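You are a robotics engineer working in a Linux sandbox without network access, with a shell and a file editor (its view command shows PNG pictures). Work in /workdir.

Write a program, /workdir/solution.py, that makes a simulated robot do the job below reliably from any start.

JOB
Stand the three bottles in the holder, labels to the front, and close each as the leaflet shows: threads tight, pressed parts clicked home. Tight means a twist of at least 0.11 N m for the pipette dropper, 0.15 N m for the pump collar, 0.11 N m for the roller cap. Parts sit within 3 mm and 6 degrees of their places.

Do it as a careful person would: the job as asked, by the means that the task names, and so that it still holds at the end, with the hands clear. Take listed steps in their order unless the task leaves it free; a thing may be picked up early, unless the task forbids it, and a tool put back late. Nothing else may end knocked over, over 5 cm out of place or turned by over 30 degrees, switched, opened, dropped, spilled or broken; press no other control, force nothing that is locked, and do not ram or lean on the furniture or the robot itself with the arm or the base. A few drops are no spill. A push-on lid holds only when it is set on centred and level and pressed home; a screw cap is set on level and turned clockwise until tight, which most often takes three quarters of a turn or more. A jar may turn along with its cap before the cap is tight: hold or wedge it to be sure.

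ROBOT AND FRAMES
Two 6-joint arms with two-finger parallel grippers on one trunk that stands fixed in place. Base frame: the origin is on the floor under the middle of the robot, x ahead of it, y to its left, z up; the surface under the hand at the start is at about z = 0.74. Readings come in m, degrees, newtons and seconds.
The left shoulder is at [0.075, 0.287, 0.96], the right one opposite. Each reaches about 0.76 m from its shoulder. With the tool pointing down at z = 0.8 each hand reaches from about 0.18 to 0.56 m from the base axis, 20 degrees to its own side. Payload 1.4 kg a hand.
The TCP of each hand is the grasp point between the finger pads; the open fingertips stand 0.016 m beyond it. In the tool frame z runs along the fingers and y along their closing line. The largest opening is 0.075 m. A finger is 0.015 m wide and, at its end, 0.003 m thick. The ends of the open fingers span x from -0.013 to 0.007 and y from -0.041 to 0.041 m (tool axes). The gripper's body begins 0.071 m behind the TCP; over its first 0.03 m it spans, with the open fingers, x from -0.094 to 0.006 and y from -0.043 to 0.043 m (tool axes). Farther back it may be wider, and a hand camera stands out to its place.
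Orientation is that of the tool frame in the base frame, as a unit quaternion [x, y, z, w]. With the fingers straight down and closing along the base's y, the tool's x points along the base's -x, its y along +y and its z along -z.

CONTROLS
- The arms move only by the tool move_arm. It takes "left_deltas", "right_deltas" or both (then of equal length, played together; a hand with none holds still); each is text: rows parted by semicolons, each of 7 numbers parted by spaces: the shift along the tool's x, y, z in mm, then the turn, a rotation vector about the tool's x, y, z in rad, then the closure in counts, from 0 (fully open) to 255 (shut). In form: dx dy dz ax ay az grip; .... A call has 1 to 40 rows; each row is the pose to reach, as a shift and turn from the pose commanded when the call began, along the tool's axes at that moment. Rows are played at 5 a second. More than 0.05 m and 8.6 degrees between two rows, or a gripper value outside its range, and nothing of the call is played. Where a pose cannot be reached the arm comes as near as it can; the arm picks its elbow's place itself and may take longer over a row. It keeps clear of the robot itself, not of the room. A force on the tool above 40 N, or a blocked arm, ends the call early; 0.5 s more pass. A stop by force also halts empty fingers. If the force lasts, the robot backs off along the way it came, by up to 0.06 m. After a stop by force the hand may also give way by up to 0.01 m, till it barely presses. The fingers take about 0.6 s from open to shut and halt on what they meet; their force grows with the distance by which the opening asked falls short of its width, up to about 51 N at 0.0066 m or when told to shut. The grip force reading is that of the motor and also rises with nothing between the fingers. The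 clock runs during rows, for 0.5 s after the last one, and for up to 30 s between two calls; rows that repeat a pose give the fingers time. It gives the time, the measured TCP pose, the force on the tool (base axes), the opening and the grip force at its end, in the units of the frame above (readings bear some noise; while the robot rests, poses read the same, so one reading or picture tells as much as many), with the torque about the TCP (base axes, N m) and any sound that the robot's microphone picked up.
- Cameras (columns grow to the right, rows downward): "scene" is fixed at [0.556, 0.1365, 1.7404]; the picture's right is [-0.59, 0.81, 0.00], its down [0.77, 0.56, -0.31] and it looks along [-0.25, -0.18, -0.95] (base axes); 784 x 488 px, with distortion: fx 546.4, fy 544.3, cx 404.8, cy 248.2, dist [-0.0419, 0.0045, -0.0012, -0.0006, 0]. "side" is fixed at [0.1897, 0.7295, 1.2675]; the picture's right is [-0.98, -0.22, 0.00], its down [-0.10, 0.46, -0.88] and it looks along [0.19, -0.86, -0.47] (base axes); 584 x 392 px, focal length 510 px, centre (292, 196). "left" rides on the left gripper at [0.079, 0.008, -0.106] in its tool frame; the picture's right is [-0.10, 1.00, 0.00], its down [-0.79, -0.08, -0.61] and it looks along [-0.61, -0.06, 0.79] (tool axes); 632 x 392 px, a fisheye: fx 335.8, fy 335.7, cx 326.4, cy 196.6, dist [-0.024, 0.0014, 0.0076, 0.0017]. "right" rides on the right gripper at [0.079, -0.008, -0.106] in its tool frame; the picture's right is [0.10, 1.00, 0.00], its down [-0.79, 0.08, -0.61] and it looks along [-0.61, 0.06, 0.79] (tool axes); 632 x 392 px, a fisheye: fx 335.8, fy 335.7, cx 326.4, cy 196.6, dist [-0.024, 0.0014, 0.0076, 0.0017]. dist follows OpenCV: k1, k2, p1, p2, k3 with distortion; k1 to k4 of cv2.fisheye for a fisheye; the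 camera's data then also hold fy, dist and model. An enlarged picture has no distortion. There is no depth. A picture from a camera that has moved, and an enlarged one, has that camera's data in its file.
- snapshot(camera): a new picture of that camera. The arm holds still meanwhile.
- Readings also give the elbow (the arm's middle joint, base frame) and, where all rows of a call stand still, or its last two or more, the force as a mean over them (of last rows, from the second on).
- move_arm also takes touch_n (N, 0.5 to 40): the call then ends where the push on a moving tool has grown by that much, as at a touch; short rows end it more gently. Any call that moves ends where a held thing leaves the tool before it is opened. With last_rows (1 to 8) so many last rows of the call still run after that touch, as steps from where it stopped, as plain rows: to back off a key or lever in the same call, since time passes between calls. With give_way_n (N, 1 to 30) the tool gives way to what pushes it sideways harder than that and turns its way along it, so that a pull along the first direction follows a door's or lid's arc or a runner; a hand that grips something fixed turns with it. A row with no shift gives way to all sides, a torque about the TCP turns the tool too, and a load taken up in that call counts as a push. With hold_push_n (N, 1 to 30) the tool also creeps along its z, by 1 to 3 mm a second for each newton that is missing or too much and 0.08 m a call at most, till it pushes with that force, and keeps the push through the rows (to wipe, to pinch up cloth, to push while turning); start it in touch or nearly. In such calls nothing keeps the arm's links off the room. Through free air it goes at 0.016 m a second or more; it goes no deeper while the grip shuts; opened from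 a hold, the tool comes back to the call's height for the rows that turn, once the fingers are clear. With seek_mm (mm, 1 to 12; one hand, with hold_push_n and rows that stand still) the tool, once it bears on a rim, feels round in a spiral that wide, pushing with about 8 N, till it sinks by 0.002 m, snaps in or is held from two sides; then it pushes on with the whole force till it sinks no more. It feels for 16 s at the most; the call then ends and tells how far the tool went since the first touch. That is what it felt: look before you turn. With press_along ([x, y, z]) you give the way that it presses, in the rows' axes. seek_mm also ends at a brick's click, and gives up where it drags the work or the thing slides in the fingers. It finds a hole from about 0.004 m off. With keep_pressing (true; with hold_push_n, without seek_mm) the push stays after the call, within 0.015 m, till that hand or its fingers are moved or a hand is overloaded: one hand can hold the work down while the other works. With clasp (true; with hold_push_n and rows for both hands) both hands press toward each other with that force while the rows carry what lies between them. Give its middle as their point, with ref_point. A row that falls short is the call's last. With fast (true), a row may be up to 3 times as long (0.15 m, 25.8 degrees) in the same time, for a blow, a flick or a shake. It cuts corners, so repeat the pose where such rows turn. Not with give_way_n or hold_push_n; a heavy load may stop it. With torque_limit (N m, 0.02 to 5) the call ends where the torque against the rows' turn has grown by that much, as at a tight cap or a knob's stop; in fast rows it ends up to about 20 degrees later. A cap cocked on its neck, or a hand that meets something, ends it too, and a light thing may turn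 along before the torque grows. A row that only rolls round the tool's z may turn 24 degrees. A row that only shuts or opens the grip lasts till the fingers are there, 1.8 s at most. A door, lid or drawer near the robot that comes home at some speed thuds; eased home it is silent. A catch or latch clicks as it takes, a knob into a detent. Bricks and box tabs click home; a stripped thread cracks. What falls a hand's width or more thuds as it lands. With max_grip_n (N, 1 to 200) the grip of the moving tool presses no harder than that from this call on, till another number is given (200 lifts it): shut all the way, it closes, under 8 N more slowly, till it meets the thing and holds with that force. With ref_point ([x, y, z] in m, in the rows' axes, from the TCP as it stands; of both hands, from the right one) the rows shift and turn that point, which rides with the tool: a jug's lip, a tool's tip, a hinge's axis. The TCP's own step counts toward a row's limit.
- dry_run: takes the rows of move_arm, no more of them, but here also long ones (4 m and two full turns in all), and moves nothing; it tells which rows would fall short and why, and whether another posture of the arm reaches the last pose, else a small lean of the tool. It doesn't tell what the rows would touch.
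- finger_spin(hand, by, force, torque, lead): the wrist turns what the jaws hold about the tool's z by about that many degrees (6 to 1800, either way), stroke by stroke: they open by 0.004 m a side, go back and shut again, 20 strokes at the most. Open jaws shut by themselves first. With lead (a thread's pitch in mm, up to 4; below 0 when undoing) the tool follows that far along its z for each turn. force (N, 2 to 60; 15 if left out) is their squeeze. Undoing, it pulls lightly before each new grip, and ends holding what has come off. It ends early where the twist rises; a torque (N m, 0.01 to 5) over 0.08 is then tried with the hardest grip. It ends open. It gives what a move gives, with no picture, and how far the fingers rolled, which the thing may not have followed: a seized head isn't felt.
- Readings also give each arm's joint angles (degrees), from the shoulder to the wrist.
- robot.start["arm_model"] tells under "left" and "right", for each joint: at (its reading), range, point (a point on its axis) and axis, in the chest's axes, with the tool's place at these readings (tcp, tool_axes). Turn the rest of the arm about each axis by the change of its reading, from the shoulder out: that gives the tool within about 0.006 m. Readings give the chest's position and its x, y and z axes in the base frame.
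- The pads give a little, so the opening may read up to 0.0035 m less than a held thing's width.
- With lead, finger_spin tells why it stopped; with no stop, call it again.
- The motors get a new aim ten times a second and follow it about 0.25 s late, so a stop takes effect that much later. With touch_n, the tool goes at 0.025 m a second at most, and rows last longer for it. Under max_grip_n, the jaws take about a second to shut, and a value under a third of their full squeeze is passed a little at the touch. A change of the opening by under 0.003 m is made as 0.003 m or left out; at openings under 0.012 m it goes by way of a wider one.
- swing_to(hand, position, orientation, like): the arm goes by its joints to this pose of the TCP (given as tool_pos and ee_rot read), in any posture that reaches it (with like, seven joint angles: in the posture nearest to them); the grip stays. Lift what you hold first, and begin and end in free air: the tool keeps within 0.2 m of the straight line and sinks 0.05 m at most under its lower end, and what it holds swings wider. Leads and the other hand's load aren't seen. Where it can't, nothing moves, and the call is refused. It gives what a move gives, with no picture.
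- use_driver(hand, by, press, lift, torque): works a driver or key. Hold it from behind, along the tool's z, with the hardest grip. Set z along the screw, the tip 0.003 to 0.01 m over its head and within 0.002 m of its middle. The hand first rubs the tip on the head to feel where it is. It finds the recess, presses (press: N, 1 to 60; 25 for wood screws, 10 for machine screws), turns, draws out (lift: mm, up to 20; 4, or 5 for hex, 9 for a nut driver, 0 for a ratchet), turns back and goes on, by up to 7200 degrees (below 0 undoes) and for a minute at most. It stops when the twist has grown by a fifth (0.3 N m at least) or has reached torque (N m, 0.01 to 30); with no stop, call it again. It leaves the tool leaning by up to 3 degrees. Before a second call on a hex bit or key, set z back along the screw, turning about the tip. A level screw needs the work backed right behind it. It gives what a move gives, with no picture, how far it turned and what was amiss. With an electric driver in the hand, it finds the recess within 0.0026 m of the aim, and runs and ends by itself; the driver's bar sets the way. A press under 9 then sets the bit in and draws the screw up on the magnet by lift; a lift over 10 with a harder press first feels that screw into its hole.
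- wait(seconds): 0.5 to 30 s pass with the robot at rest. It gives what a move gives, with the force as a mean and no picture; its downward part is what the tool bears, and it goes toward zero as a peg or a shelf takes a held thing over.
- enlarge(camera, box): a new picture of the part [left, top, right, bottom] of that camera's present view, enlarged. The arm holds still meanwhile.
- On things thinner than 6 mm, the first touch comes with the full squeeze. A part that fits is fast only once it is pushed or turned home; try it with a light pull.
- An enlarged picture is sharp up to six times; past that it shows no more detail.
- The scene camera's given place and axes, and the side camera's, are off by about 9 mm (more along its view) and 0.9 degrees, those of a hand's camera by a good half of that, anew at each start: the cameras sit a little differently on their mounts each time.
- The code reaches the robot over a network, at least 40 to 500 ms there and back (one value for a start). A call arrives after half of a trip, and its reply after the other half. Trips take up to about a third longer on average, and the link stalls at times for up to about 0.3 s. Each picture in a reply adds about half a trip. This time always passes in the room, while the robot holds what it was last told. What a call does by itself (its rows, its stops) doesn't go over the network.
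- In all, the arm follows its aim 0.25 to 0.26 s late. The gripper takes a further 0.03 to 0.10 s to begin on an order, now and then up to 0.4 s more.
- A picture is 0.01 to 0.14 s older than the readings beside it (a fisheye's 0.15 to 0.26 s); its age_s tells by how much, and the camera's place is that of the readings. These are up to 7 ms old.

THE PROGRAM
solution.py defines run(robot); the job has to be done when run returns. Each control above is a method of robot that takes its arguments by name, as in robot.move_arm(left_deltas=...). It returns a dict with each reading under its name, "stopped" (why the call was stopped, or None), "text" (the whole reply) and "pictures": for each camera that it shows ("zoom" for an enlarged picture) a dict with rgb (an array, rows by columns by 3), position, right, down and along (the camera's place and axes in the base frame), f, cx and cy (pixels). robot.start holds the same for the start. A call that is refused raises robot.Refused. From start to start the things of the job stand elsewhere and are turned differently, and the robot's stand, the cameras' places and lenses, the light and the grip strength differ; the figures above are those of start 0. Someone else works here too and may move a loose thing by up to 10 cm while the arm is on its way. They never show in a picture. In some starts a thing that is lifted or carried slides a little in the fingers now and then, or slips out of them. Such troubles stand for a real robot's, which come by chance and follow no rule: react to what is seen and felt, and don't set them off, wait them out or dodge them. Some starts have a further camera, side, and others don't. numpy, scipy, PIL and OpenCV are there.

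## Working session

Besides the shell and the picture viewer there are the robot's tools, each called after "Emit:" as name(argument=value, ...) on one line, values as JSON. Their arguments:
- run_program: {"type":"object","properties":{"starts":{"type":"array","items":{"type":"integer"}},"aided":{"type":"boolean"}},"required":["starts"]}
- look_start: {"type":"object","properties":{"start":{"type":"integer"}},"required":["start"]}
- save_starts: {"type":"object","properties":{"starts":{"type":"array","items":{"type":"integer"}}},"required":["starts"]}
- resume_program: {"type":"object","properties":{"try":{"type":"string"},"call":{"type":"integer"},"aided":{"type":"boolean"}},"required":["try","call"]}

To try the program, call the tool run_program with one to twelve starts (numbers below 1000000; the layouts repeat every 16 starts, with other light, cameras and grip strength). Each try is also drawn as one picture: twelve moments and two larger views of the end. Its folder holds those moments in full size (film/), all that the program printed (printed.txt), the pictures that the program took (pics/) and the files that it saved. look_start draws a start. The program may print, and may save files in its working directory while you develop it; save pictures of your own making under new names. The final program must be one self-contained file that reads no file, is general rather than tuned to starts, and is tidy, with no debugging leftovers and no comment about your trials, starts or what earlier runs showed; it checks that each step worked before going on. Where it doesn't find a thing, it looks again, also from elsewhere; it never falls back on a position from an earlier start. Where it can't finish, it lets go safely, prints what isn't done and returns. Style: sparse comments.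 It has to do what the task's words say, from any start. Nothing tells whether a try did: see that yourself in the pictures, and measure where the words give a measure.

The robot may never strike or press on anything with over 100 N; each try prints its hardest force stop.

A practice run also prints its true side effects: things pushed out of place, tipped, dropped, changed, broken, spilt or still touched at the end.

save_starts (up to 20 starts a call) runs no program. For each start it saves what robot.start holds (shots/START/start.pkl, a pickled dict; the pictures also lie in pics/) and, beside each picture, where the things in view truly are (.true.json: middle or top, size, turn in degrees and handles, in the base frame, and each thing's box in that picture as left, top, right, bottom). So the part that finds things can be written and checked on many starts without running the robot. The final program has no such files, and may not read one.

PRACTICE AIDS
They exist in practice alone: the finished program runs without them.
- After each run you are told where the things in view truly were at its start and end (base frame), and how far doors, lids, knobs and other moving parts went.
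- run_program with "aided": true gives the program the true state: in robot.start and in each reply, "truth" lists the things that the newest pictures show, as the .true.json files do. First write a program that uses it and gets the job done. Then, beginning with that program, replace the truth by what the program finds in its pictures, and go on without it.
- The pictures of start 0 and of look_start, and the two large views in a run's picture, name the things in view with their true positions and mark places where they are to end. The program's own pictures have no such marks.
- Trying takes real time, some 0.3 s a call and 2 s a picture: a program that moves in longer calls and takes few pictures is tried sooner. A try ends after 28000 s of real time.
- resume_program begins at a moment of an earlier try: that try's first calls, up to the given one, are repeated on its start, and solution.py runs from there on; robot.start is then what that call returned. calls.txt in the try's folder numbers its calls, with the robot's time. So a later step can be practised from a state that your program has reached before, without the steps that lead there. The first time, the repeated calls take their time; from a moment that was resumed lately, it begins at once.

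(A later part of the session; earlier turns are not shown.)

```bash
cd /workdir && cat src/h_cell.py && cat src/j_hands.py
```

```text
# ---------------------------------------------------------------- the cell

class Cell:
    """The robot and what is known of the things before it."""

    def __init__(self, robot):
        self.robot = robot
        self.belief = Belief()
        self.arms = [Arm(self, side, robot.start) for side in ("left", "right")]
        self.things = {name: Thing(self.belief, name) for name in SHAPES}
        self.seats = {name: seat_of(self.things, name) for name in HOLDS}
        self.holder = self.things["holder"]
        self.clicked = False

    def call(self, name, **arguments):
        try:
            reply = getattr(self.robot, name)(**arguments)
        except self.robot.Refused as refusal:
            raise Failed("%s was refused: %s" % (name, refusal))
        if reply.get("clock") is not None:
            for arm in self.arms:
                arm.note(reply)
        heard = reply["text"].partition("heard")[2]
        self.clicked |= "snap" in heard or "click" in heard
        return reply

    def known(self):
        return [thing for thing in self.things.values() if thing.known]

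    def trays(self):
        return [thing for thing in self.known() if "tray" in thing.name]

    def room(self, *without):
        return Room(self.things.values(), without)

    def in_tray(self, point, margin=0.0):
        return any((np.abs(apply(inv(t.pose()), point)[:2]) < TRAY_HALF - margin).all() for t in self.trays())

    def spots(self, part, own):
        """Roomy places to put a part down at, in the trays and on the table between them, those near its seat first."""
        room, seat = self.room(*[part] * own), self.seats[part.name].pose()[:3, 3]
        others = cKDTree(room.points[:, :2])
        spots = [np.r_[part.centre()[:2], part.bottom()]] if own and part.loose() else []
        grids = [(apply(tray.pose(), [[x, y, 0] for x in range(-48, 49, 16) for y in range(-72, 73, 16)]), 42, 3)
                 for tray in self.trays()]
        table = np.array([[x, y, TABLE] for x in range(280, 660, 15) for y in range(-540, 541, 15)])
        table = [p for p in table[others.query(table[:, :2])[0] > 30] if room.within(p) > 20 and not self.in_tray(p)]
        for grid, ample, count in grids + [(np.array(table), 70, 5)] * bool(table):
            worth = np.minimum(others.query(grid[:, :2])[0], ample) - np.linalg.norm(grid - seat, axis=1) / 30
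            for _ in range(count):
                spots += [grid[worth.argmax()]] * int(np.isfinite(worth.max()))
                worth[np.linalg.norm(grid - spots[-1], axis=1) < ample + 3] = -np.inf
        return spots

    # Seeing

    def blockers(self, arm, *but):
        back = inv(arm.camera.pose())
        things = [(t.solid, back @ t.pose()) for t in self.known() if t not in but]
        return things + [(Fingers(arm.width, 0.6), inv(arm.camera.local))]

    def sight(self, view, arm, thing, slips=()):
        """A bottle is fitted in one piece with the closures that are home on it."""
        load = [t for t in self.known() if t.parent is thing and t.home and thing.home]
        solid = Union(thing.solid, *[(t.solid, t.local) for t in load]) if load else thing.solid
        return Sighting(view, arm.camera, thing, solid, self.blockers(arm, thing, *load), slips)

    def slide(self, arm, across=1.2, scale=1.0):
        """How the held part may have slid in the fingers, mostly down, and turned in them."""
        down = -arm.tool.pose()[2, :3] * [1, 0, 1]
        shift = np.diag([across, 0.3 * scale, across]) ** 2 + 16 * np.outer(down, down)
        in_hand = block_diag(shift, np.diag(np.array([2 * scale, 9, 2]) * scale * DEG) ** 2)
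        return about(arm.held.local, np.array([0, 0, TIP - 3]), in_hand) + doubt(0, 0, 0, 7 * scale)

    def slip(self, thing):
        """How a thing at rest may have moved unseen."""
        if thing.name in FIXTURES:
            return doubt(1, 0, 0, 0.5) if thing is self.holder else doubt(3, 0, 0, 1.5)
        if thing.loose():
            cov = doubt(4, 1.5, 5, 8)
        else:
            cov = doubt(0.4, 0, 0.4, 1) if thing.home else doubt(0.5, 2.5, 1.5, 1)
        return about(thing.pose(), thing.centre(), cov)

    def see(self, view, arm, thing, least=0.45):
        best = self.sight(view, arm, thing)
        if thing is arm.held:
            ways = [[(thing, self.slide(arm))]] + [[(thing, self.slide(arm, 7, 2))]] * (best.support < least)
        else:
            ways = [[(thing, self.slip(thing))] + [(arm.joints, Joints.JOLT)] * (not view.anchored)]
        for slips in ways:
            if best.support < least + 0.15 or best.surprise > 3.5:
                moved = self.sight(view, arm, thing, slips)
                if moved.beats(best, least) and (thing is not arm.held or moved.fit.weakest > 0.27):
                    best = moved
        if best.support >= least:
            best.learn()
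            view.anchored |= thing.home and best.support > 0.6 and best.fit.weakest > 0.3 and best.fit.count > 60
        else: dbg('  NOT SEEN', thing.name, *getattr(best, 'note', ())[2:])  #D
        return best.support >= least

    def look(self, arm, point, span, *things):
        view = arm.picture(point, span)
        return [self.see(view, arm, thing) for thing in things]

    def look_at_fingers(self, arm):
        if not arm.knows_fingers:
            view = arm.picture(apply(arm.tool.pose(), [0, 0, -15]), 200)
            sighting = Sighting(view, arm.camera, arm.tool, Fingers(arm.width))
            arm.knows_fingers = sighting.support > 0.6
            if arm.knows_fingers:
                sighting.learn()

    # Going about

    def hand_points(self, arm, q):
        T = arm.tool_at(q)
        held = [apply(T @ arm.held.local, arm.held.hull)] if arm.held else []
        return np.vstack([hand_corners(T, arm.opening).reshape(-1, 3), *held])

    def lifted(self, arm, q, level, straight=True):
        """The posture raised until all of the hand is above the level: straight up where the arm reaches."""
        rise = level - self.hand_points(arm, q)[:, 2].min()
        higher = arm.solve(raised(arm.tool_at(q), rise)) if straight and rise > 0 else None
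        if higher is not None and arm.chain.room(higher) > 0:
            return higher
        for _ in range(60):
            if self.hand_points(arm, q)[:, 2].min() >= level:
                break
            q = q - DEG * SHOULDER_ONLY
        return q

    def off_leaflet(self, arm, q, room):
        gap = room.leaflet_gap(self.hand_points(arm, q))
        nearer = arm.solve(shifted(arm.tool_at(q), [gap, 0, 0])) if gap < 0 else None
        return q if nearer is None or arm.chain.room(nearer) < 0 else nearer

    def travel(self, arm, goal, opening=None):
        """Goes up, across above all things, and down to the goal."""
        room = self.room()
        level = max([t.top() for t in self.known() if t is not arm.held] + [TABLE + 87]) + 14
        start, end = self.lifted(arm, arm.q, level), self.lifted(arm, goal, level)
        across = [self.off_leaflet(arm, self.lifted(arm, q, level - 2, False), room) for q in arm.steps(start, end, 34)]
        up, down = arm.steps(arm.q, start, 24), arm.steps(end, goal, 20)
        aims = arm.led(up + across + down + [goal])
        arm.play(aims, [arm.opening] * len(up) + [opening or arm.opening] * (len(aims) - len(up)))

    def park(self, arm):
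        q = np.array([np.sign(arm.chain.base[1]) * 32, 0, 8, -98, 0, 0]) * DEG
        if np.abs(arm.q - q).max() > 4 * DEG:
            self.travel(arm, q)

    def make_way(self, arm):
        self.park(self.arms[arm is self.arms[0]])
# ---------------------------------------------------------------- handling

def check(cell, arm, part, span=1.0, *others):
    """Looks at a part that has to be there."""
    if not cell.look(arm, part.centre(), span * part.span, *others, part)[-1]:
        if part is not arm.held:
            part.lose()
        raise Failed("the %s isn't where it should be" % part.name)


def close_in(cell, grasp, slack=2.3):
    """Brings the open fingers round the part."""
    arm, part, hold = grasp.arm, grasp.part, grasp.hold
    seen = True
    for attempt in range(14):
        pad, leeway = apply(inv(grasp.tool()), grasp.pad()), 1 + 0.07 * attempt
        miss = apply(inv(arm.tool.pose()), grasp.pad()) - pad
        level = abs((apply(arm.tool.pose(), pad) - grasp.pad())[2]) < hold.play * leeway
        dbg(' close in', miss, (apply(arm.tool.pose(), pad) - grasp.pad())[2], 'seen' * bool(seen))  #D
        there = level and np.abs(miss[:2]).max() < slack * leeway
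        if there and seen:
            return
        if not there:
            if norm(miss) > 8:
                arm.follow(arm.line(grasp.tool(), 10))
                if (arm.tool.place() - grasp.tool()[:3, 3])[2] > 9 + 3 * (attempt == 0):
                    raise Failed("the fingers come down on something beside the %s" % part.name)
            arm.settle(arm.nudged(pad, grasp.pad(), WRIST_AND_SHOULDER), WRIST if level else WRIST_AND_SHOULDER)
        seen = there or norm(miss) > 8
        if seen:
            check(cell, arm, part)
    raise Failed("the fingers don't get round the %s" % grasp.part.name)


def grip(grasp):
    arm, hold = grasp.arm, grasp.hold
    aim = arm.aim_for(arm.q)
    for _ in range(3):
        before, rows = arm.width, 2 + max(1, int((arm.width - hold.width) / 5))
        arm.play([aim] * rows, [0] * rows, max_grip_n=hold.squeeze)
        dbg(' gripped', arm.width, 'from', before, 'rows', rows, 'force', arm.squeeze)  #D
        if arm.width < hold.width + 0.5 or arm.width > before - 1:
            break
    if not hold.width - 4.5 < arm.width < grasp.width() + 2.5:
        raise Failed("the fingers missed the %s" % grasp.part.name)


def let_go(arm, opening):
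    arm.play([arm.aim_for(arm.q)] * 3, [arm.opening, opening, opening])


def roomy(room, T, opening):
    """The tool's pose, shifted level by as little as gives the hand some room."""
    poses = [shifted(T, [x, y, 0]) for x in range(-12, 13, 6) for y in range(-12, 13, 6)]
    return max(poses, key=lambda P: min(9, room.clearance(P, opening)[0]) - 0.1 * norm(P - T))


def reach_for(cell, grasp):
    """Takes the hand over the part, as wide open as there is room for, and goes down once it is in line."""
    arm, part, room = grasp.arm, grasp.part, cell.room(grasp.part)
    play, opening = max((min(room.clearance(grasp.tool(), grasp.width() + extra)[0] + 2, extra / 2),
                         grasp.width() + extra) for extra in (9, 13, 19, 25))

    def hover():
        return cell.lifted(arm, arm.reach(grasp.tool()), part.top() + 14)

    cell.make_way(arm)
    cell.travel(arm, arm.reach(roomy(room, arm.tool_at(hover()), opening)), opening)
    for attempt in range(5):
        check(cell, arm, part, 1.5, *[part.parent] * (part.parent is cell.seats[part.name].base))
        goal = arm.tool_at(hover())[:3, 3]
        miss = norm((arm.tool.place() - goal)[:2])
        dbg(' hover', arm.tool.place() - goal, 'opening', opening, 'play', play)  #D
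        if miss < max(1.5, play - 3) + attempt / 2:
            break
        if miss > 4:
            arm.follow(arm.steps(arm.q, hover(), 8))
        if play < 8 or miss <= 4:
            arm.settle(arm.nudged(np.zeros(3), goal, WRIST_AND_SHOULDER), WRIST)
    close_in(cell, grasp)


def take_hold(cell, grasp):
    arm, part, height = grasp.arm, grasp.part, grasp.hold.height + 3 * (not grasp.hold.side)
    part.setbacks.append(grasp)
    reach_for(cell, grasp)
    grip(grasp)
    part.setbacks.clear()
    part.attach(arm.tool)
    arm.grasp = grasp
    if grasp.hold.side:
        part.rename_axes((bearing(np.cos(grasp.spin) * part.local[1, :3]) - np.pi / 2) * UP)
        part.forget_label()
    part.loosen(about(np.eye(4), [0, 0, height], doubt(1.0, 0.5, 2 + 1.5 * grasp.hold.side, 2)))
    _, H, _ = cell.belief.relative(arm.tool, part)
    across = (part.local[:3, :3] @ adjoint(pose([0, 0, -height]))[:3] @ H)[1:2]
    cell.belief.assume(across, -apply(part.local, [0, 0, height])[1:2], [0.3])


def pick(cell, grasp):
    arm, part, lift = grasp.arm, grasp.part, lift_for(grasp.part)
    take_hold(cell, grasp)
    arm.follow(arm.line(raised(arm.tool.pose(), lift), 10))
    check(cell, arm, part)


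def carry_to(cell, arm, T):
    """Takes the held part to a pose and tells whether it is seen there; it may slide on the way."""
    part = arm.held
    cell.travel(arm, arm.reach(T @ inv(part.local)))
    part.loosen(cell.slide(arm, 4) / 60)
    return cell.look(arm, part.centre(), part.span, part)[0]


def landing(arm, seat):
    """Where the held part would meet its base if only the shoulder moved, seen from the mouth."""
    lip = apply(arm.held.local, [0, 0, seat.lip])
    way = apply(arm.tool_at(arm.nudged(lip, seat.mouth(), [1])) - arm.tool_at(arm.q), lip)
    return apply(arm.tool.pose(), lip) + way - seat.mouth()


def come_over(cell, arm, seat, turn):
    """Brings the held part squarely over what stands up from its base."""
    part = arm.held
    for _ in range(3):
        T = seat.pose(seat.clear + 10, turn)
        arm.follow(arm.line(T @ inv(part.local), 8))
        arm.settle(arm.nudged(part.local[:3, 3], T[:3, 3], WRIST_AND_SHOULDER), WRIST)
        if look_at_mouth(cell, arm, seat) and norm(seat.offset(part)[:2]) < 2.5:
            break
    dbg(' come over', seat.offset(part))  #D


def line_up(cell, arm, seat, turn, aim):
    """Holds the part over its seat so that the shoulder alone can swing it in, to a point beside the mouth's middle."""
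    part, joints = arm.held, ALL_BUT_ENDS if arm.grasp.hold.side else WRIST
    reach = norm((part.place() - arm.chain.base)[:2])
    gap, per_mm = max(14, seat.clear - seat.entry + 8), SHOULDER_ONLY / reach
    if part.name == "cover" and reach < 375:
        # So near the shoulder the arc is too flat to get past the button, so it begins round that.
        gap = 11
        if seat.offset(part)[2] > seat.clear - 6:
            come_over(cell, arm, seat, turn)
    blind, square = 0, False
    for attempt in range(6):
        if not square:
            arm.follow(arm.line(arm.tool_at(arm.reach(seat.pose(seat.entry, turn) @ inv(part.local)) - gap * per_mm), 8))
        lacking = seat.entry + gap - seat.offset(part)[2]
        if lacking > 7 and joints == WRIST:
            arm.follow(arm.steps(arm.q, arm.q - (lacking + 3) * per_mm, 5))
        q = arm.nudged(apply(part.local, [0, 0, seat.lip]), seat.mouth() + aim, sorted({1, *joints}))
        arm.settle(q - gap * per_mm, joints)
        blind = 0 if look_at_mouth(cell, arm, seat) else blind + 1
        dbg(' line up', landing(arm, seat)[:2], 'aim', aim[:2], 'gap', seat.offset(part)[2] - seat.entry, 'tilt', rotvec(inv(seat.pose(0, turn)) @ part.pose()) / DEG, TRUTH(part.name), TRUTH(seat.base.name))  #D
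        if blind > 1 or (attempt and seat.offset(part)[2] < seat.entry - 2):
            raise Failed("the %s can't be lined up over its seat" % part.name)
        askew, leeway = rotvec(inv(seat.pose(0, turn)) @ part.pose()), 1 + 0.35 * attempt
        square = norm(askew[:2]) < 4.5 * DEG * leeway and abs(askew[2]) * seat.keyed < 1.4 * DEG * leeway
        if square and not blind and norm(landing(arm, seat) - aim) < seat.play * leeway:
            break


def look_at_mouth(cell, arm, seat):
    part = arm.held
    return all(cell.look(arm, (seat.mouth() + part.centre()) / 2, 1.3 * part.span, seat.base, part))


def swing_in(arm, seat, depth):
    """Lowers the part by the shoulder while friction holds the other joints."""
    held = arm.aim_for(arm.q)
    lip = apply(arm.held.local, [0, 0, seat.lip])
    fall = arm.nudged(lip, seat.mouth() - depth * UP, [1])[1] - arm.q[1]
    ramp = np.linspace(LEAD[1], LEAD[1] + 0.2 * DEG + fall, 4 + int(abs(fall) / (0.8 * DEG)))
    arm.play([held + SHOULDER_ONLY * x for x in (*ramp, ramp[-1])])
    dbg(' swung in', seat.offset(arm.held), 'entry', seat.entry, arm.force, 'lag', (arm.aim - arm.q) / DEG)  #D


def rub(arm):
    """Rocks the wrist all ways while the part bears lightly on a bevel, so that it slides off it into the mouth."""
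    middle = arm.aim_for(arm.q, 2) + SHOULDER_ONLY * LEAD[1]
    sizes = [3.0, 4.0, *np.linspace(4.5, 2, 9), 0, 0]
    arm.play([middle + size * FRICTION * [0, 0, 0, np.cos(2.6 * i), np.sin(2.6 * i), 0] for i, size in enumerate(sizes)],
             fast=True)
    arm.joints.forget(1.0, np.array([0, 1, 1, 0, 0, 1]))


def likeliest_mouth(misses, ray):
    """Where the mouth is, from where it is seen, given the places at which the part came down on the rim.
    The flatter the camera's ray, the less sure is the way along it."""
    grid = np.array([[x, y, 0] for x in np.linspace(-5, 5, 51) for y in np.linspace(-5, 5, 51)])
    along = 2.2 * ray[:2] * norm(ray[:2]) ** 7
    chance = np.exp(-0.5 * (grid[:, :2] @ np.linalg.inv(0.8 * np.eye(2) + np.outer(along, along)) * grid[:, :2]).sum(1))
    for miss in misses:
        chance *= 1 - 0.85 * np.exp(-0.5 * ((grid - miss)[:, :2] ** 2).sum(1) / 0.7 ** 2)
    return grid[chance.argmax()]


def choose_turn(cell, arm, seat, last=None):
    """The best turn of the held part about its axis at the seat, and the height at which it is let go."""
    turns = seat_turns(seat, arm.grasp.hold)
    costs, rises = seating_costs(arm, cell.room(arm.held), seat, arm.grasp.hold, arm.held.local, turns)
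    if last:
        costs += 2 * np.abs(wrap(turns - last[0]))
    dbg(' turn', turns[costs.argmin()] / DEG, 'cost', costs.min(), 'rise', rises[costs.argmin()])  #D
    if not (last or np.isfinite(costs.min())):
        raise Failed("the %s can't go to its seat the way it is held" % arm.held.name)
    return (turns[costs.argmin()], rises[costs.argmin()]) if np.isfinite(costs.min()) else last


def set_in(cell, arm, seat):
    """Gets the held part into its seat. Where it lands on the rim, that tells how far off it is."""
    part, way = arm.held, choose_turn(cell, arm, seat)
    if not carry_to(cell, arm, seat.pose(seat.clear + 22, way[0])):
        raise Failed("the %s isn't seen in the fingers" % part.name)
    if not cell.look(arm, seat.mouth(), 170, cell.holder, *[seat.base] * (seat.base is not cell.holder))[-1]:
        seat.base.lose()
        raise Failed("the %s isn't where it was" % seat.base.name)
    MARK('over ' + part.name)  #D
    cell.clicked, misses, swerve, blocked = False, [], np.zeros(3), 0
    while len(misses) + 4 * blocked < 8:
        turn, rise = way = choose_turn(cell, arm, seat, way)
        line_up(cell, arm, seat, turn, likeliest_mouth(misses, unit(part.centre() - arm.camera.place())) - swerve)
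        expected = landing(arm, seat)
        swing_in(arm, seat, min(max(7, seat.entry - seat.caught + 4), seat.entry - rise + 1))
        if seat.offset(part)[2] > seat.caught - 1 and not cell.clicked:
            rub(arm)
            dbg(' rubbed', seat.offset(part))  #D
        look_at_mouth(cell, arm, seat)
        dbg(' seen', seat.offset(part), TRUTH(part.name), TRUTH(seat.base.name))  #D
        if cell.clicked or (seat.offset(part)[2] < seat.caught and norm(seat.offset(part)[:2]) < 7):
            return sink(arm, seat, turn, max(rise, seat.rest))
        if seat.offset(part)[2] > seat.entry + 4:
            blocked += 1
            continue
        if seat.offset(part)[2] > seat.caught:
            seat.assume_height(part, seat.entry - 0.3, 0.6)
        landed = seat.pose()[:3, :3] @ (seat.offset(part) * [1, 1, 0])
        swerve += 0.5 * bool(misses) * (np.clip(landed - expected, -2, 2) - swerve)
        misses.append(landed)
        dbg(' resting', landed[:2], 'expected', expected[:2], 'size %.2f%%' % (100 * part.size.share))  #D
    if part.name in TWO_WAY and arm.grasp.hold.side:
        part.rename_axes([np.pi, 0, 0], part.middle)
    raise Failed("the %s doesn't go in" % part.name)


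def sink(arm, seat, turn, rise):
    """Lowers the part along the seat's axis, a stretch at a time, until it is near a height."""
    part = arm.held
    while seat.offset(part)[2] > rise + 12:
        before = seat.offset(part)[2]
        arm.follow(arm.line(seat.pose(max(rise + 3, before - 20), turn) @ inv(part.local), 5))
        if seat.offset(part)[2] > before - 5:
            rub(arm)
        dbg(' sink', seat.offset(part), arm.force)  #D
        if seat.offset(part)[2] > before - 3:
            raise Failed("the %s sticks on its way in" % part.name)
    bear_down(arm, seat.offset(part)[2] - rise, 3.5 * (rise <= seat.rest), 2)
    if rise <= seat.rest and seat.offset(part)[2] > rise + 2.5:
        rub(arm)
    dbg(' down', seat.offset(part), arm.force, TRUTH(part.name), TRUTH(seat.base.name))  #D


def bear_down(arm, way, force, rows):
    """Goes straight down by some way and then pushes."""
    path = arm.line(raised(arm.tool.pose(), -max(way, 0.1)), 5)
    goal = path[-1]
    aims = arm.led(path) if way > 4 or not force else []
    arm.play(aims + [arm.aim_for(goal, force)] * rows)
    return goal


def press(cell, arm, seat):
    """Gives the held part short pushes, each firmer than the last, until there is a click."""
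    goal = bear_down(arm, seat.offset(arm.held)[2], 8, 2)
    with suppress(Failed):
        for force in (18, 25, 31, 37, 42, 47, 51):
            if cell.clicked:
                break
            arm.play([arm.aim_for(goal, f) for f in (14, force, force, 12, 6)], fast=True)
            dbg(' press', force, arm.force, arm.tool.place() - arm.tool_at(goal)[:3, 3], cell.clicked)  #D
        arm.play([arm.aim_for(goal)] * 2)
    if seat.offset(arm.held)[2] > seat.entry:
        raise Failed("the %s came out again" % arm.held.name)


def release(cell, arm, parent):
    grasp, part = arm.grasp, arm.held
    part.attach(parent)
    arm.grasp = None
    let_go(arm, grasp.hold.opening)
    return part


def withdraw(cell, arm, part):
    arm.follow(arm.steps(arm.q, cell.lifted(arm, arm.q, part.top() + 10), 10))
    if in_sight(arm, part):
        check(cell, arm, part, 1.3, *[part.parent] * isinstance(part.parent, Thing))
    dbg(' left', part.name, part.local[:3, 3], rotvec(part.local) / DEG, TRUTH(part.name))  #D


def in_sight(arm, part):
    x, y, z = apply(inv(arm.camera.pose()), part.centre())
    return abs(y) < 0.62 * z and abs(x) < 1.2 * z


def leave_in(cell, arm, seat):
    side = arm.grasp.hold.side
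    part = release(cell, arm, seat.base)
    part.fastened = cell.clicked and part.name in PRESSED
    if side:
        part.put(seat.base, seat.local @ pose([0, 0, seat.rest], rot_z(bearing(part.local[:3, 0]))), doubt(0.7, 2.5, 1.5, 2))
    part.loosen(doubt(0.5, 1.0, 1.0, 1.0))
    withdraw(cell, arm, part)


def put_down(cell, arm, T, anyhow=False):
    """Puts the held part down at a pose on a tray or the table."""
    part = arm.held
    part.moves += 1
    carry_to(cell, arm, raised(T, 25))
    floor = TRAY_FLOOR if cell.in_tray(T[:3, 3]) else TABLE
    T = raised(T, floor - apply(T, part.hull)[:, 2].min())
    arm.follow(arm.line(raised(T, 6) @ inv(part.local), 8))
    bear_down(arm, part.place()[2] - T[2, 3] + 1, 3, 3)
    dbg(' put down', part.bottom() - floor, arm.force, TRUTH(part.name))  #D
    if part.bottom() > floor + 9 and not anyhow:
        raise Failed("something keeps the %s from going down" % part.name)
    release(cell, arm, cell.belief.room)
    if stands(T):
        part.local = pose([*part.place()[:2], part.bottom()], rot_z(bearing(part.local[:3, 0])))
    part.loosen(cell.slip(part) / 4)
    withdraw(cell, arm, part)


def turn_by(arm, part, angle):
    """Turns the gripped closure clockwise along its thread with a light push, and reads the twist that this takes."""
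    start, axis = arm.tool.pose(), part.place()
    angles = np.linspace(0, angle, int(abs(angle) / (13 * DEG)) + 2)[1:]
    path = [arm.reach(raised(turned(start, -a * UP, axis), -a * THREAD)) for a in angles]
    aims = arm.led(path, 3)
    arm.play(aims + aims[-1:], fast=True)
    dbg('  turn %.0f' % (rotvec(arm.tool.pose() @ inv(start))[2] / DEG), 'dz %.1f' % (arm.tool.place()[2] - start[2, 3]), arm.force, arm.torque, arm.width, TRUTH(part.name))  #D
    return arm.torque[2]


def stroke(arm, part, sweep, far, twists):
    """Turns the closure until it is well past tight or the sweep is used up, in small steps once the twist rises."""
    done, tight = 0.0, SCREWED[part.name]
    while done < sweep - DEG and not part.fastened:
        rising = len(twists) > 1 and twists[-1] - min(twists) > 0.09
        angle = 8 * DEG if rising else min(sweep - done, sweep if far else sweep / (int(sweep / (55 * DEG)) + 1))
        twists.append(turn_by(arm, part, angle))
        done += angle
        excess = np.array(twists[-8:]) - min(twists) - tight
        part.fastened = excess[-1] > 0.1 or (excess > 0).sum() >= 4
    return done


def screw(cell, part, seat):
    """Screws a closure down stroke by stroke. The grip is so light that it slips before the thread can strip."""
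    grasp, sweep = plan_strokes(cell, part, np.pi)
    arm, twists, bias = grasp.arm, [WRIST_FRICTION], np.zeros(6)
    reach_for(cell, grasp)
    if not seat.has(part):
        raise Failed("the %s isn't on its thread" % part.name)
    for _ in range(int(7 * np.pi / sweep)):
        grip(grasp)
        done = stroke(arm, part, sweep, seat.offset(part)[2] > 1.3 + sweep * THREAD, twists)
        let_go(arm, grasp.hold.opening)
        part.local = raised(part.local, -min(done * THREAD, max(0, seat.offset(part)[2])))
        part.loosen(doubt(0.3, 0.7, 0.7, 0))
        if part.fastened:
            break
        path = [arm.reach(grasp.tool(-a)) for a in np.linspace(done, 0, int(done / (20 * DEG)) + 2)[1:]]
        arm.play([aim + bias for aim in arm.led(path + path[-1:] * 2)], fast=True)
        bias -= 0.7 * (arm.q - path[-1])
        check(cell, arm, part, 1.3, part.parent)
        dbg(' height', seat.offset(part), TRUTH(part.name))  #D
        close_in(cell, grasp, 4.0)
    withdraw(cell, arm, part)
```

```bash
cd /workdir && cat src/i_find.py; cat exp/m3.py; cat tools/mk.py; cat exp/unioncal5.py
```

```text
# ---------------------------------------------------------------- finding

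# Colours as ranges of the logarithms of red over green, blue over green, and brightness over white.
PAINTS = {
    "light": ([-0.22, -0.3, -0.6], [0.22, 0.16, 2]),
    "grey": ([-0.2, -0.2, -1.25], [0.2, 0.2, 2]),
    "black": ([-0.3, -0.4, -9], [0.4, 0.3, -0.7]),
    "brown": ([0.35, -9, -9], [9, -0.17, -0.1]),
    "green": ([-9, -9, -9], [0.0, -0.22, 2]),
    "blue": ([-9, 0.45, -9], [0.1, 9, 2]),
    "sky": ([-9, 0.16, -9], [-0.14, 0.56, 2]),
    "gold": ([0.08, -9, -0.9], [0.42, -0.4, 2]),
}


def patch(x, y, z, half_x, half_y):
    return Box([x - half_x, y - half_y, z], [x + half_x, y + half_y, z]).skin()[::2]


def core(name, low=-99, high=99):
    P = SHAPES[name].skin() * [0.75, 0.75, 1]
    return P[(P[:, 2] >= low) & (P[:, 2] <= high)]


# The colours that tell each thing, with points that show them; the first one leads the search.
COLOURS = {
    "rack": [("sky", patch(0, 0, RACK_TOP, 22, 12))],
    "white tray": [("light", patch(0, 0, 0, 75, 100))],
    "holder": [(paint, patch(k * POCKET_PITCH, 0, 24.5, 4, 4)) for paint, k in (("green", 0), ("brown", -1), ("blue", 1))],
    "brown bottle": [("brown", core("brown bottle", 55))],
    "green bottle": [("green", core("green bottle", 55))],
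    "blue bottle": [("blue", core("blue bottle", 55))],
    "dropper": [("gold", core("dropper", 55, 69)), ("black", core("dropper", 78))],
    "cap": [("black", core("cap"))],
    "collar": [("grey", core("collar"))],
    "button": [("black", core("button"))],
    "ball": [("light", core("ball"))],
    "wiper": [("light", core("wiper"))],
    "pump": [("light", core("pump", 0))],
    "cover": [("grey", core("cover"))],
}
FALLEN_COLOURS = {name: [(name.split()[0], core(name, high=24))] for name in BOTTLES}
# Things that neither colour nor size tells from other things; they need a closer fit.
PLAIN = ("collar", "button", "ball", "wiper", "pump", "white tray", "grey tray")
TRAY_LOADS = {"white tray": (*BOTTLES, "cap", "cover"),
              "grey tray": ("rack", "dropper", "pump", "collar", "button", "ball", "wiper")}
# Places that the rack offers: its two holes, and its tray on either side.
ON_RACK = {
    "pump": [pose([x, 0, RACK_TOP]) for x in (-36, 36)],
    "dropper": [pose([x, 0, RACK_TOP - 53.2]) for x in (-36, 36)],
    "grey tray": [pose([0, y, 0]) for y in (-72, 72)],
}
# Tilts in degrees at which things are looked for. A bottle that has fallen may also lean on something.
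UPRIGHT, LYING, LEANING = (0,), (90,), (108, 72, 126, 54, 28)


def paint_map(view, paint):
    if paint not in view.maps:
        dullest = view.soft.min(2)
        white = np.median(view.soft[dullest >= np.percentile(dullest, 80)], 0)
        x = np.log((view.soft + 4) / (white + 4))
        tones = np.dstack([x[..., 0] - x[..., 1], x[..., 2] - x[..., 1], x.max(2)])
        low, high = PAINTS[paint]
        view.maps[paint] = np.clip(0.5 + np.minimum(tones - low, high - tones).min(2) / 0.16, 0, 1).astype(np.float32)
    return view.maps[paint]


def paint_share(view, paint, points):
    uv = view.project(points)
    return float(view.sample(paint_map(view, paint), uv).mean())


def colour_fit(view, colours, T):
    return np.prod([min(1.0, paint_share(view, paint, apply(T, P)) / 0.55) for paint, P in colours])


def rests(name, tilt):
    """The poses in which a thing may rest on the level zero with its axis so tilted, at every turn that looks different."""
    solid = SHAPES[name]
    hull, radius = solid.hull(), bounds(solid)[1]
    if tilt:
        R = rot([0, {("wiper", 90): 71, ("pump", 90): 82}.get((name, tilt), tilt) * DEG, 0])
        resting = pose([0, 0, -(hull @ R[2]).min()], R)
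        sweep, step = 2 * np.pi, min(20 * DEG, 4.5 / radius)
    else:
        resting = np.eye(4)
        sweep = 0.1 if isinstance(solid, Lathe) else np.pi / 2 if "bottle" in name else 2 * np.pi if name == "holder" else np.pi
        step = min(15 * DEG, 7.0 / radius)
    return [pose(R=rot_z(a)) @ resting for a in np.linspace(0, sweep, int(np.ceil(sweep / step)), endpoint=False)]


def likely_places(view, camera, name, tilt, most):
    """Slides the thing's outline over the parts of the picture that have its colour; the best poses in the room."""
    colours = FALLEN_COLOURS[name] if name in BOTTLES and tilt > 45 else COLOURS[name]
    solid, (paint, points), poses, level = SHAPES[name], colours[0], rests(name, tilt), FIXTURES.get(name, TABLE + 2)
    key, radius, hull = points.mean(0), bounds(solid)[1], solid.hull()
    height = apply(poses[0], key)[2]
    pixel = (camera[2, 3] - level - height) / view.f * 1.1
    shrink = int(np.clip(round(radius / 45 / pixel), 1, 4))
    view, pixel = view.reduced(shrink), pixel * shrink
    blur = max(3, int(np.ptp(points, axis=0)[:2].min() / pixel))
    fits = cv2.blur(paint_map(view, paint), (blur, blur)) > 0.35
    fits &= cv2.blur(view.edge_maps(1).max(0), (int(2 * radius / pixel),) * 2) > 0.2
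    uv = np.argwhere(fits[::2, ::2])[:, ::-1] * 2
    places = view.on_level(camera, uv, level + height)
    near = np.linalg.norm(places - camera[:3, 3], axis=1) < 620
    tiles = (uv[near] // (110 if shrink < 3 else 55)) @ [1, 100]
    back, found = inv(camera), []
    for tile in np.unique(tiles):
        here = places[near][tiles == tile]
        for rest in poses:
            T = shifted(rest, here.mean(0) - apply(rest, key))
            score = view.match(solid, back @ T, (here - here.mean(0)) @ back[:3, :3].T, 1, most=60, whole=True)
            T = shifted(T, here[score.argmax()] - here.mean(0))
            found.append((score.max() * colour_fit(view, colours, back @ T), T))
    best = []
    for score, T in sorted(found, key=lambda pair: -pair[0]):
        apart = [np.abs(apply(T, hull) - apply(B, hull)).max() for B in best]
        if score > 0.2 and len(best) < most and min(apart, default=np.inf) > 4 + radius / 4:
            best.append(T)
    return best


def suppose(cell, arm, thing, T):
    """Takes the thing to be where a picture suggests; T rests on the middle level between table and tray."""
    centre, fixture = apply(T, thing.middle), thing.name in FIXTURES
    level = FIXTURES.get(thing.name, TRAY_FLOOR if cell.in_tray(centre) else TABLE + 1)
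    T = raised(T, level - FIXTURES.get(thing.name, TABLE + 2))
    if fixture or (stands(T) and cell.in_tray(centre, 12)):
        cov = doubt(60, 0.2, 0.15, 5) if fixture else doubt(60, 0.4, 1.5, 8)
    else:
        cov = doubt(60, 2, 2, 8) if stands(T) else doubt(60, 5, 9, 7)
    thing.put(cell.belief.room, T, about(T, centre, cov))
    seen, H, _ = cell.belief.relative(arm.camera, thing)
    across = np.linalg.svd(apply(seen, thing.middle)[None])[2][1:]
    H = across @ seen[:3, :3] @ adjoint(pose(-thing.middle))[:3] @ H
    cell.belief.assume(H, np.zeros(2), [1 + thing.radius / 40] * 2)


def place_guess(cell, arm, thing, parent, T):
    thing.forget_label()
    if parent is None:
        suppose(cell, arm, thing, T)
    elif parent.name == "rack":
        thing.put(parent, T, doubt(1.2, 0.3, 1 * (thing.name not in FIXTURES), 0.3))
    else:
        thing.put(parent, T, doubt(0.7, 2.5, 1.5, 2) if T[2, 2] == 1 else doubt(2, 3, 5, 2))


def overlaps(cell, thing):
    P = apply(thing.pose(), thing.skin * [0.7, 0.7, 1])
    others = [t for t in cell.known() if thing not in (t, t.parent)]
    return any(t.solid.inside(apply(inv(t.pose()), P)).mean() > 0.15 for t in others if thing.parent is cell.belief.room)


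def lacks_neck(cell, arm, view, bottle, T):
    """A bottle's outline hardly tells its ends apart, but the colour where the neck should be does."""
    P = apply(T, core(bottle.name, SHOULDER + 3))
    P = P[~view.hidden(P, [(BOTTLE_BODY, T), *cell.blockers(arm, bottle)])]
    return len(P) > 10 and paint_share(view, COLOURS[bottle.name][0][0], P) < 0.35


def test_guess(cell, arm, view, thing, parent, T):
    """How well the picture bears a guess out, all round the outline and over enough of it, and the sighting."""
    place_guess(cell, arm, thing, parent, T)
    sighting = None if overlaps(cell, thing) else cell.sight(view, arm, thing)
    if not sighting or not sighting.support:
        return 0.0, None
    fit, plain = sighting.fit, thing.name in PLAIN and parent is not cell.things["rack"]
    if not stands(T):
        plain = thing.name not in ("dropper", "pump")
    whole = len(view.visible_edges(thing.solid, fit.T, [(parent.solid, fit.T @ inv(T))] if parent else (), 4.0, True)[0])
    score = min(fit.support, fit.weakest + (0.2 if plain else 0.3)) * min(1.0, fit.count / max(whole, 1) / 0.65)
    if thing.name in BOTTLES and lacks_neck(cell, arm, view, thing, fit.T):
        score -= 0.2
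    if parent and parent.name in BOTTLES and colour_fit(view, COLOURS[thing.name], fit.T) < 0.4:
        score -= 0.2
    return score + 0.1 * (not plain), sighting


def guesses_for(cell, arm, view, thing, tilts):
    name, camera, guesses = thing.name, arm.camera.pose(), []
    rack, seat = cell.things["rack"], cell.seats.get(name)
    for tilt in tilts:
        if not tilt and name in ON_RACK:
            guesses += [(rack, T) for T in ON_RACK[name] if rack.known]
        elif name in BOTTLES or tilt not in LEANING:
            guesses += [(None, T) for T in likely_places(view, camera, name, tilt, 2 if tilt in LEANING else 4)]
    if seat and seat.base.known and thing.last_seen is not None:
        if colour_fit(view, COLOURS[name], inv(camera) @ seat.pose(seat.rest)) > 0.4:
            cocked = [turned(pose(seat.entry * UP), 14 * DEG * rot_z(a)[0], seat.lip * UP) for a in SPINS[::6]]
            guesses += [(seat.base, seat.local @ T) for T in [pose(seat.rest / 2 * UP), *cocked * (seat.entry < 30)]]
    return guesses


def confirmed(cell, arm, thing):
    """A part that has fallen over or is away from the work has to show alike from two sides: one view may mistake
    its ends, or take a picture on the leaflet for it."""
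    centre, axis, eye = thing.centre(), thing.pose()[:3, 2], arm.camera.place()
    twice = any(norm(centre - c) < 18 and axis @ a > 0.9 and norm(eye - e) > 80 for c, a, e in thing.glimpses)
    thing.glimpses.append((centre, axis, eye))
    fallen = thing.last_seen is not None and not stands(thing.pose())
    return twice or not (fallen or (len(cell.trays()) == 2 and cell.room().within(centre) < -10))


def cut_off(arm, view, centre, radius):
    P = apply(inv(arm.camera.pose()), centre)
    return not view.shows(view.project(P), 0.7 * radius * view.f / P[2])


def search(cell, arm, view, things, tilts, least):
    """Looks for things in a wide picture. A part counts as found once a close picture bears it out."""
    guesses = [(test_guess(cell, arm, view, thing, *guess)[0], thing.centre(), thing, *guess)
               for thing in things if not thing.known for guess in guesses_for(cell, arm, view, thing, tilts)]
    guesses = sorted((g for g in guesses if g[0] > least - 0.15), key=lambda g: -g[0])
    if guesses: dbg(' guesses', tilts, [(g[2].name, round(g[0], 2), np.round(g[1][:2]).tolist(), round(np.arccos(g[4][2, 2]) / DEG)) for g in guesses])  #D
    while guesses:
        promise, centre, thing, *_ = guesses[0]
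        near = [norm(g[1] - centre) < max(14, thing.radius * (g[2] is thing and len(tilts) > 1)) for g in guesses]
        rivals = [g[2:] for g, is_rival in zip(guesses, near) if is_rival]
        close = view if thing.name in FIXTURES else arm.picture(centre, 1.15 * thing.span)
        scores, sightings = zip(*[test_guess(cell, arm, close, *rival) for rival in rivals])
        dbg(' rivals', [(g[0].name, round(s, 2), round(np.arccos(g[2][2, 2]) / DEG)) for g, s in zip(rivals, scores)])  #D
        if max(scores) > least:
            thing, *guess = rivals[np.argmax(scores)]
            place_guess(cell, arm, thing, *guess)
            sightings[np.argmax(scores)].learn()
            thing.known = thing.name in FIXTURES or confirmed(cell, arm, thing)
            if thing.known and thing.name in BOTTLES and stands(thing.pose()):
                read_label(cell, arm, close, thing)
            dbg(' FOUND' if thing.known else ' GLIMPSED', thing.name, thing.centre(), thing.pose()[:3, 2], TRUTH(thing.name))  #D
        elif promise > least - 0.1 and thing.last_seen is not None and cut_off(arm, close, centre, thing.radius):
            if cell.room().within(centre) > -10 and all(norm(centre - c) > 30 for c, *_ in thing.glimpses):
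                thing.glimpses.append((centre, np.zeros(3), arm.camera.place()))
        guesses = [g for g, is_rival in zip(guesses, near) if not (is_rival or g[2].known)]


def read_label(cell, arm, view, bottle):
    """Rules out the bottle's faces that show no print, and turns its axes so that its front is one of the others."""
    area = np.array([[x, -17.6, z] for x in np.linspace(-10, 10, 21) for z in np.linspace(36, 52, 17)])
    seen, prints = inv(arm.camera.pose()) @ bottle.pose(), {}
    for face in sorted(bottle.faces):
        T = seen @ pose(R=rot_z(face * np.pi / 2))
        P = apply(T, area)
        shown = view.shows(view.project(P)) & ~view.hidden(P, cell.blockers(arm, bottle))
        pixels = T[:3, 1] @ unit(P.mean(0)) * view.f / norm(P.mean(0))
        if pixels > 0.6 and shown.mean() > 0.7:
            slope = view.sample(view.slope, view.project(P[shown])).mean() - 1.2 * view.grain
            prints[face] = slope * np.sqrt(pixels) / np.linalg.norm(view.sample(view.soft, view.project(P[shown])).mean(0))
    dbg('  label', bottle.name, {k: round(float(v), 3) for k, v in prints.items()})  #D
    faces = bottle.faces - {face for face, amount in prints.items() if amount < 0.007} or {0, 1, 2, 3}
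    if prints and max(prints.values()) > 0.022:
        faces = {max(prints, key=prints.get)}
    bottle.rename_axes(min(faces) * np.pi / 2 * UP)
    bottle.faces = {face - min(faces) for face in faces}


def lookout(cell, arm, target, turn=0.0, distance=380.0, slant=14 * DEG):
    """Takes the camera to a distance from the target, with the target slanted from the fingers' line."""
    options = []
    for lean in LEANS[5:10]:
        T = tool_pose([0, 0, 0], bearing(target - arm.chain.base) + turn, lean)
        T = shifted(T, target - apply(T, arm.mount[:3, 3] + distance * np.array([-np.sin(slant), 0, np.cos(slant)])))
        options.append((posture_cost(arm, cell.room(), T, arm.opening, 0) + (lean / (15 * DEG)) ** 2, T))
    cost, T = min(options, key=lambda option: option[0])
    if cost < 20:
        cell.make_way(arm)
        cell.travel(arm, arm.reach(T), WIDEST)
        cell.look_at_fingers(arm)
    return cost < 20


def in_plain_view(cell, arm, view, thing):
    P = apply(inv(arm.camera.pose()), thing.points()[::7])
    return (view.shows(view.project(P), 12) & ~view.hidden(P, cell.blockers(arm, thing))).mean() > 0.85


def look_over(cell, arm, place, wanted, least):
    """Checks what is known about a place, and looks for the wanted things there."""
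    dbg('LOOK', arm.side, place, [t.name for t in wanted if not t.known])  #D
    view = arm.picture(place, 380)
    for thing in cell.known():
        if thing.name in FIXTURES:
            cell.see(view, arm, thing)
        elif thing.loose() and norm(thing.centre() - place) < 140 and in_plain_view(cell, arm, view, thing):
            if not (cell.see(view, arm, thing, 0.4) or cell.look(arm, thing.centre(), 1.3 * thing.span, thing)[0]):
                thing.lose()
    fixtures = [t for t in cell.things.values() if t.name in FIXTURES and t in wanted]
    lost = [t for t in cell.things.values() if t.name not in FIXTURES and t.last_seen is not None]
    parts = [t for t in cell.things.values() if t in wanted and t not in fixtures + lost and not t.known]
    for thing in fixtures:
        search(cell, arm, view, [thing], UPRIGHT, least)
    search(cell, arm, view, [t for t in parts if t.name == "dropper"], LYING, least)
    search(cell, arm, view, parts, UPRIGHT, least)
    if sum(not t.known for t in parts) <= 3:
        search(cell, arm, view, [t for t in parts if t.name != "dropper"], LYING, least)
    search(cell, arm, view, lost, UPRIGHT + LYING + LEANING, least)
    if any(t.known for t in parts):
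        search(cell, arm, view, fixtures, UPRIGHT, least)


def table_places(near):
    places = [np.array([x, y, TABLE]) for x in (460, 300, 600) for y in range(-500, 501, 250)]
    return sorted(places, key=lambda place: norm(place - near))


def look_at_place(cell, place, turn, wanted, least=0.56, arms=None):
    for arm in arms or cell.arms[::1 if place[1] > -20 else -1]:
        if lookout(cell, arm, place, turn):
            return look_over(cell, arm, place, wanted, least)


def survey(cell):
    """Each arm looks at the holder and then at the tray on its side."""
    for arm in cell.arms:
        cell.park(arm)
        cell.look_at_fingers(arm)
    for y in (-140, 0):
        if not cell.holder.known:
            look_at_place(cell, np.array([460, y, TABLE]), 0, [cell.holder])
    find(cell, cell.holder)
    for arm, (name, load) in list(zip(cell.arms, TRAY_LOADS.items()))[::-1]:
        tray, parts = cell.things[name], [cell.things[part] for part in load]
        for turn in (0, 0.5, -0.5):
            if lookout(cell, arm, cell.holder.place(), turn) and all(cell.look(arm, cell.holder.place(), 380, cell.holder)):
                break
        place = cell.holder.place() + [-20, np.sign(arm.chain.base[1]) * 260, 0]
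        for turn in (0, 0, 0.8, -0.8):
            look_at_place(cell, place, turn, [tray, *parts], arms=[arm])
            seen = [thing.place()[:2] for thing in parts if thing.known]
            if len(seen) == len(parts) and tray.known:
                break
            if tray.known or seen:
                place = np.r_[tray.place()[:2] if tray.known else np.mean(seen, 0), TABLE]


def views_for(cell, thing):
    """Where to look for a thing: where it was last seen, from several sides, and then all over the table, less strictly."""
    homes = [t.place() for t in cell.trays() if thing.name in TRAY_LOADS[t.name]]
    near = thing.last_seen if thing.last_seen is not None else (homes + [np.array([460, 0, TABLE])])[0]
    views = [(near, turn, 0.56) for turn in (0, 0.9, -0.9)] + [(place, 0, 0.56) for place in table_places(near)[:5]]
    return views + [(near, turn, 0.48) for turn in (0.45, -0.45)] + [(place, 0.4, 0.5) for place in table_places(near)]


def look_for(cell, thing, views):
    for place, turn, least in views:
        before = len(thing.glimpses)
        if not thing.known:
            look_at_place(cell, place, turn, [thing], least)
        for other in (0.7, -0.7, 0) if len(thing.glimpses) > before else ():
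            if not thing.known and abs(other - turn) > 0.4:
                look_at_place(cell, np.r_[thing.glimpses[-1][0][:2], TABLE], other, [thing], least)
    thing.missed = False


def find(cell, thing):
    look_for(cell, thing, views_for(cell, thing))
    if not thing.known:
        raise Lost("the %s is nowhere to be seen" % thing.name)


def look_for_missed(cell):
    """What has just gone missing may be in a hand's way, so it is looked for at once."""
    for thing in cell.things.values():
        if thing.missed:
            look_for(cell, thing, views_for(cell, thing)[:3])


def find_label(cell, bottle):
    """Looks at the faces that may bear the label, from the handiest sides first, until one is left."""
    tried = []
    while len(bottle.faces) > 1:
        views = []
        for face, arm, aside in product(bottle.faces, cell.arms, (0, 0.6, -0.6, 1.0, -1.0)):
            heading = bearing(bottle.pose()[:3, 1]) + face * np.pi / 2 + aside
            turn = wrap(heading - bearing(bottle.place() - arm.chain.base))
            if all(arm is not other or abs(turn - before) > 0.3 for other, before in tried):
                views.append((abs(turn) + abs(aside) + (face > 0) + norm(bottle.place() - arm.chain.base) / 200, arm, turn))
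        if not views:
            return
        tried.append(min(views, key=lambda view: view[0])[1:])
        arm, turn = tried[-1]
        if lookout(cell, arm, bottle.centre(), turn, 240, 32 * DEG):
            view = arm.picture(bottle.centre(), 1.2 * bottle.span)
            if not cell.see(view, arm, bottle, 0.4):
                bottle.lose()
                raise Failed("the %s isn't where it was" % bottle.name)
            read_label(cell, arm, view, bottle)
class Enough(Exception): pass
_attempt=attempt
def attempt(cell,step,*a):
    t=_attempt(cell,step,*a)
    if t:
        DBG['troubles']=DBG.get('troubles',0)+1;print('[%d]'%DBG['calls'],t)
        if DBG['troubles']>=MAXTROUBLE: raise Enough()
    return t
def run(robot):
    c=begin(robot);DBG['keep']=KEEP
    P={n:18 for n in(*BOTTLES,*CLOSURES) if ONLY is None or n in ONLY};tr={}
    todo=[('survey',lambda:attempt(c,survey))]*(not RESUME)+[('work',lambda:work(c,P,tr)),('inspect',lambda:attempt(c,inspect)),('work2',lambda:work(c,P,tr))]
    steps(c,*todo,('park',lambda:[c.park(a) for a in c.arms]))
    print('not home',[n for n in P if not c.things[n].home],'t=%.0f'%DBG.get('clock',0))
KEEP=True
ONLY=None
MAXTROUBLE=8
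import sys,glob,base64
sys.path.insert(0,'/workdir')
from tools.lib import *
# mk.py main.py [run tag]  -> dev solution.py (optionally resumed from a mark)
main=sys.argv[1];res=''
if len(sys.argv)>2:
    L=load(sys.argv[2]);st=[x for k,c,x in L if k=='start'][0];c,x=[(c,x) for k,c,x in L if k=='mark' and (x[0]==sys.argv[3] or str(c)==sys.argv[3])][-1]
    res=base64.b64encode(pickle.dumps((c,st,x[1]))).decode();n=len(open(rd(sys.argv[2])+'/calls.txt').read().strip().split('\n'));last=max(c for k,c,x in L)
    print('resume',rd(sys.argv[2]),'call',n-last+c)
txt='\n\n'.join(open(f).read() for f in sorted(glob.glob('/workdir/src/*.py'))+['/workdir/exp/dev.py',main])+'\nRESUME=%r\n'%res
compile(txt,'solution.py','exec');open('/workdir/solution.py','w').write(txt)
exec(open('/workdir/exp/off.py').read())
np.set_printoptions(precision=2,suppress=True,linewidth=200)
G=globals();prior=np.linalg.inv(doubt(2,2,1.5,1.5));O={n:[] for n in('dropper','cover','cap')}
def make(n,z):
    b=CLOSURES[n][0];return Union(LABELLED[b],*[(SHAPES[k],pose([0,0,v[1]+z*(k==n)])) for k,v in CLOSURES.items() if v[0]==b])
for d in sorted(glob.glob('/workdir/runs/04[14]_*')):
    r='%d.%s'%(int(d.split('/')[-1][:3]),d.split('start')[1]);L=load(r)
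    at=[c for k,c,x in L if k=='mark' and x[0]=='inspect']
    for p in [x for k,c,x in L if k=='pic' and x['at']>at[0]][1:4]:
        p=dict(p,rgb=cv2.imread('%s/p%03d.jpg'%(d,p['n']))[:,:,::-1].copy());c=cell_at(r,p);v=as_view(p)
        arm=min(c.arms,key=lambda a:norm(a.camera.place()-np.array(p['position'])*1000))
        n=[f[0] for f in p['fits'] if f[0] in O]
        if not n: continue
        n=n[-1];b=c.seats[n].base;bl=c.blockers(arm,b,*[t for t in c.known() if t.parent is b]);T=inv(arm.camera.pose())@b.pose()
        f=v.search(make(n,0),T,doubt(1.5,1.5,1,1),bl);O[n].append([v,f.T,T,bl,prior,round(f.support,2)])
for n,obs in O.items():
    print(n,[o[5] for o in obs]);x=fitdims(G,lambda x:make(n,x[0]),[0],[1],obs,prior,rounds=2,reach=(3,2))
    print([round(o[0].refine(make(n,x[0]),o[1],prior,o[2],o[3],3).support,2) for o in obs])
```

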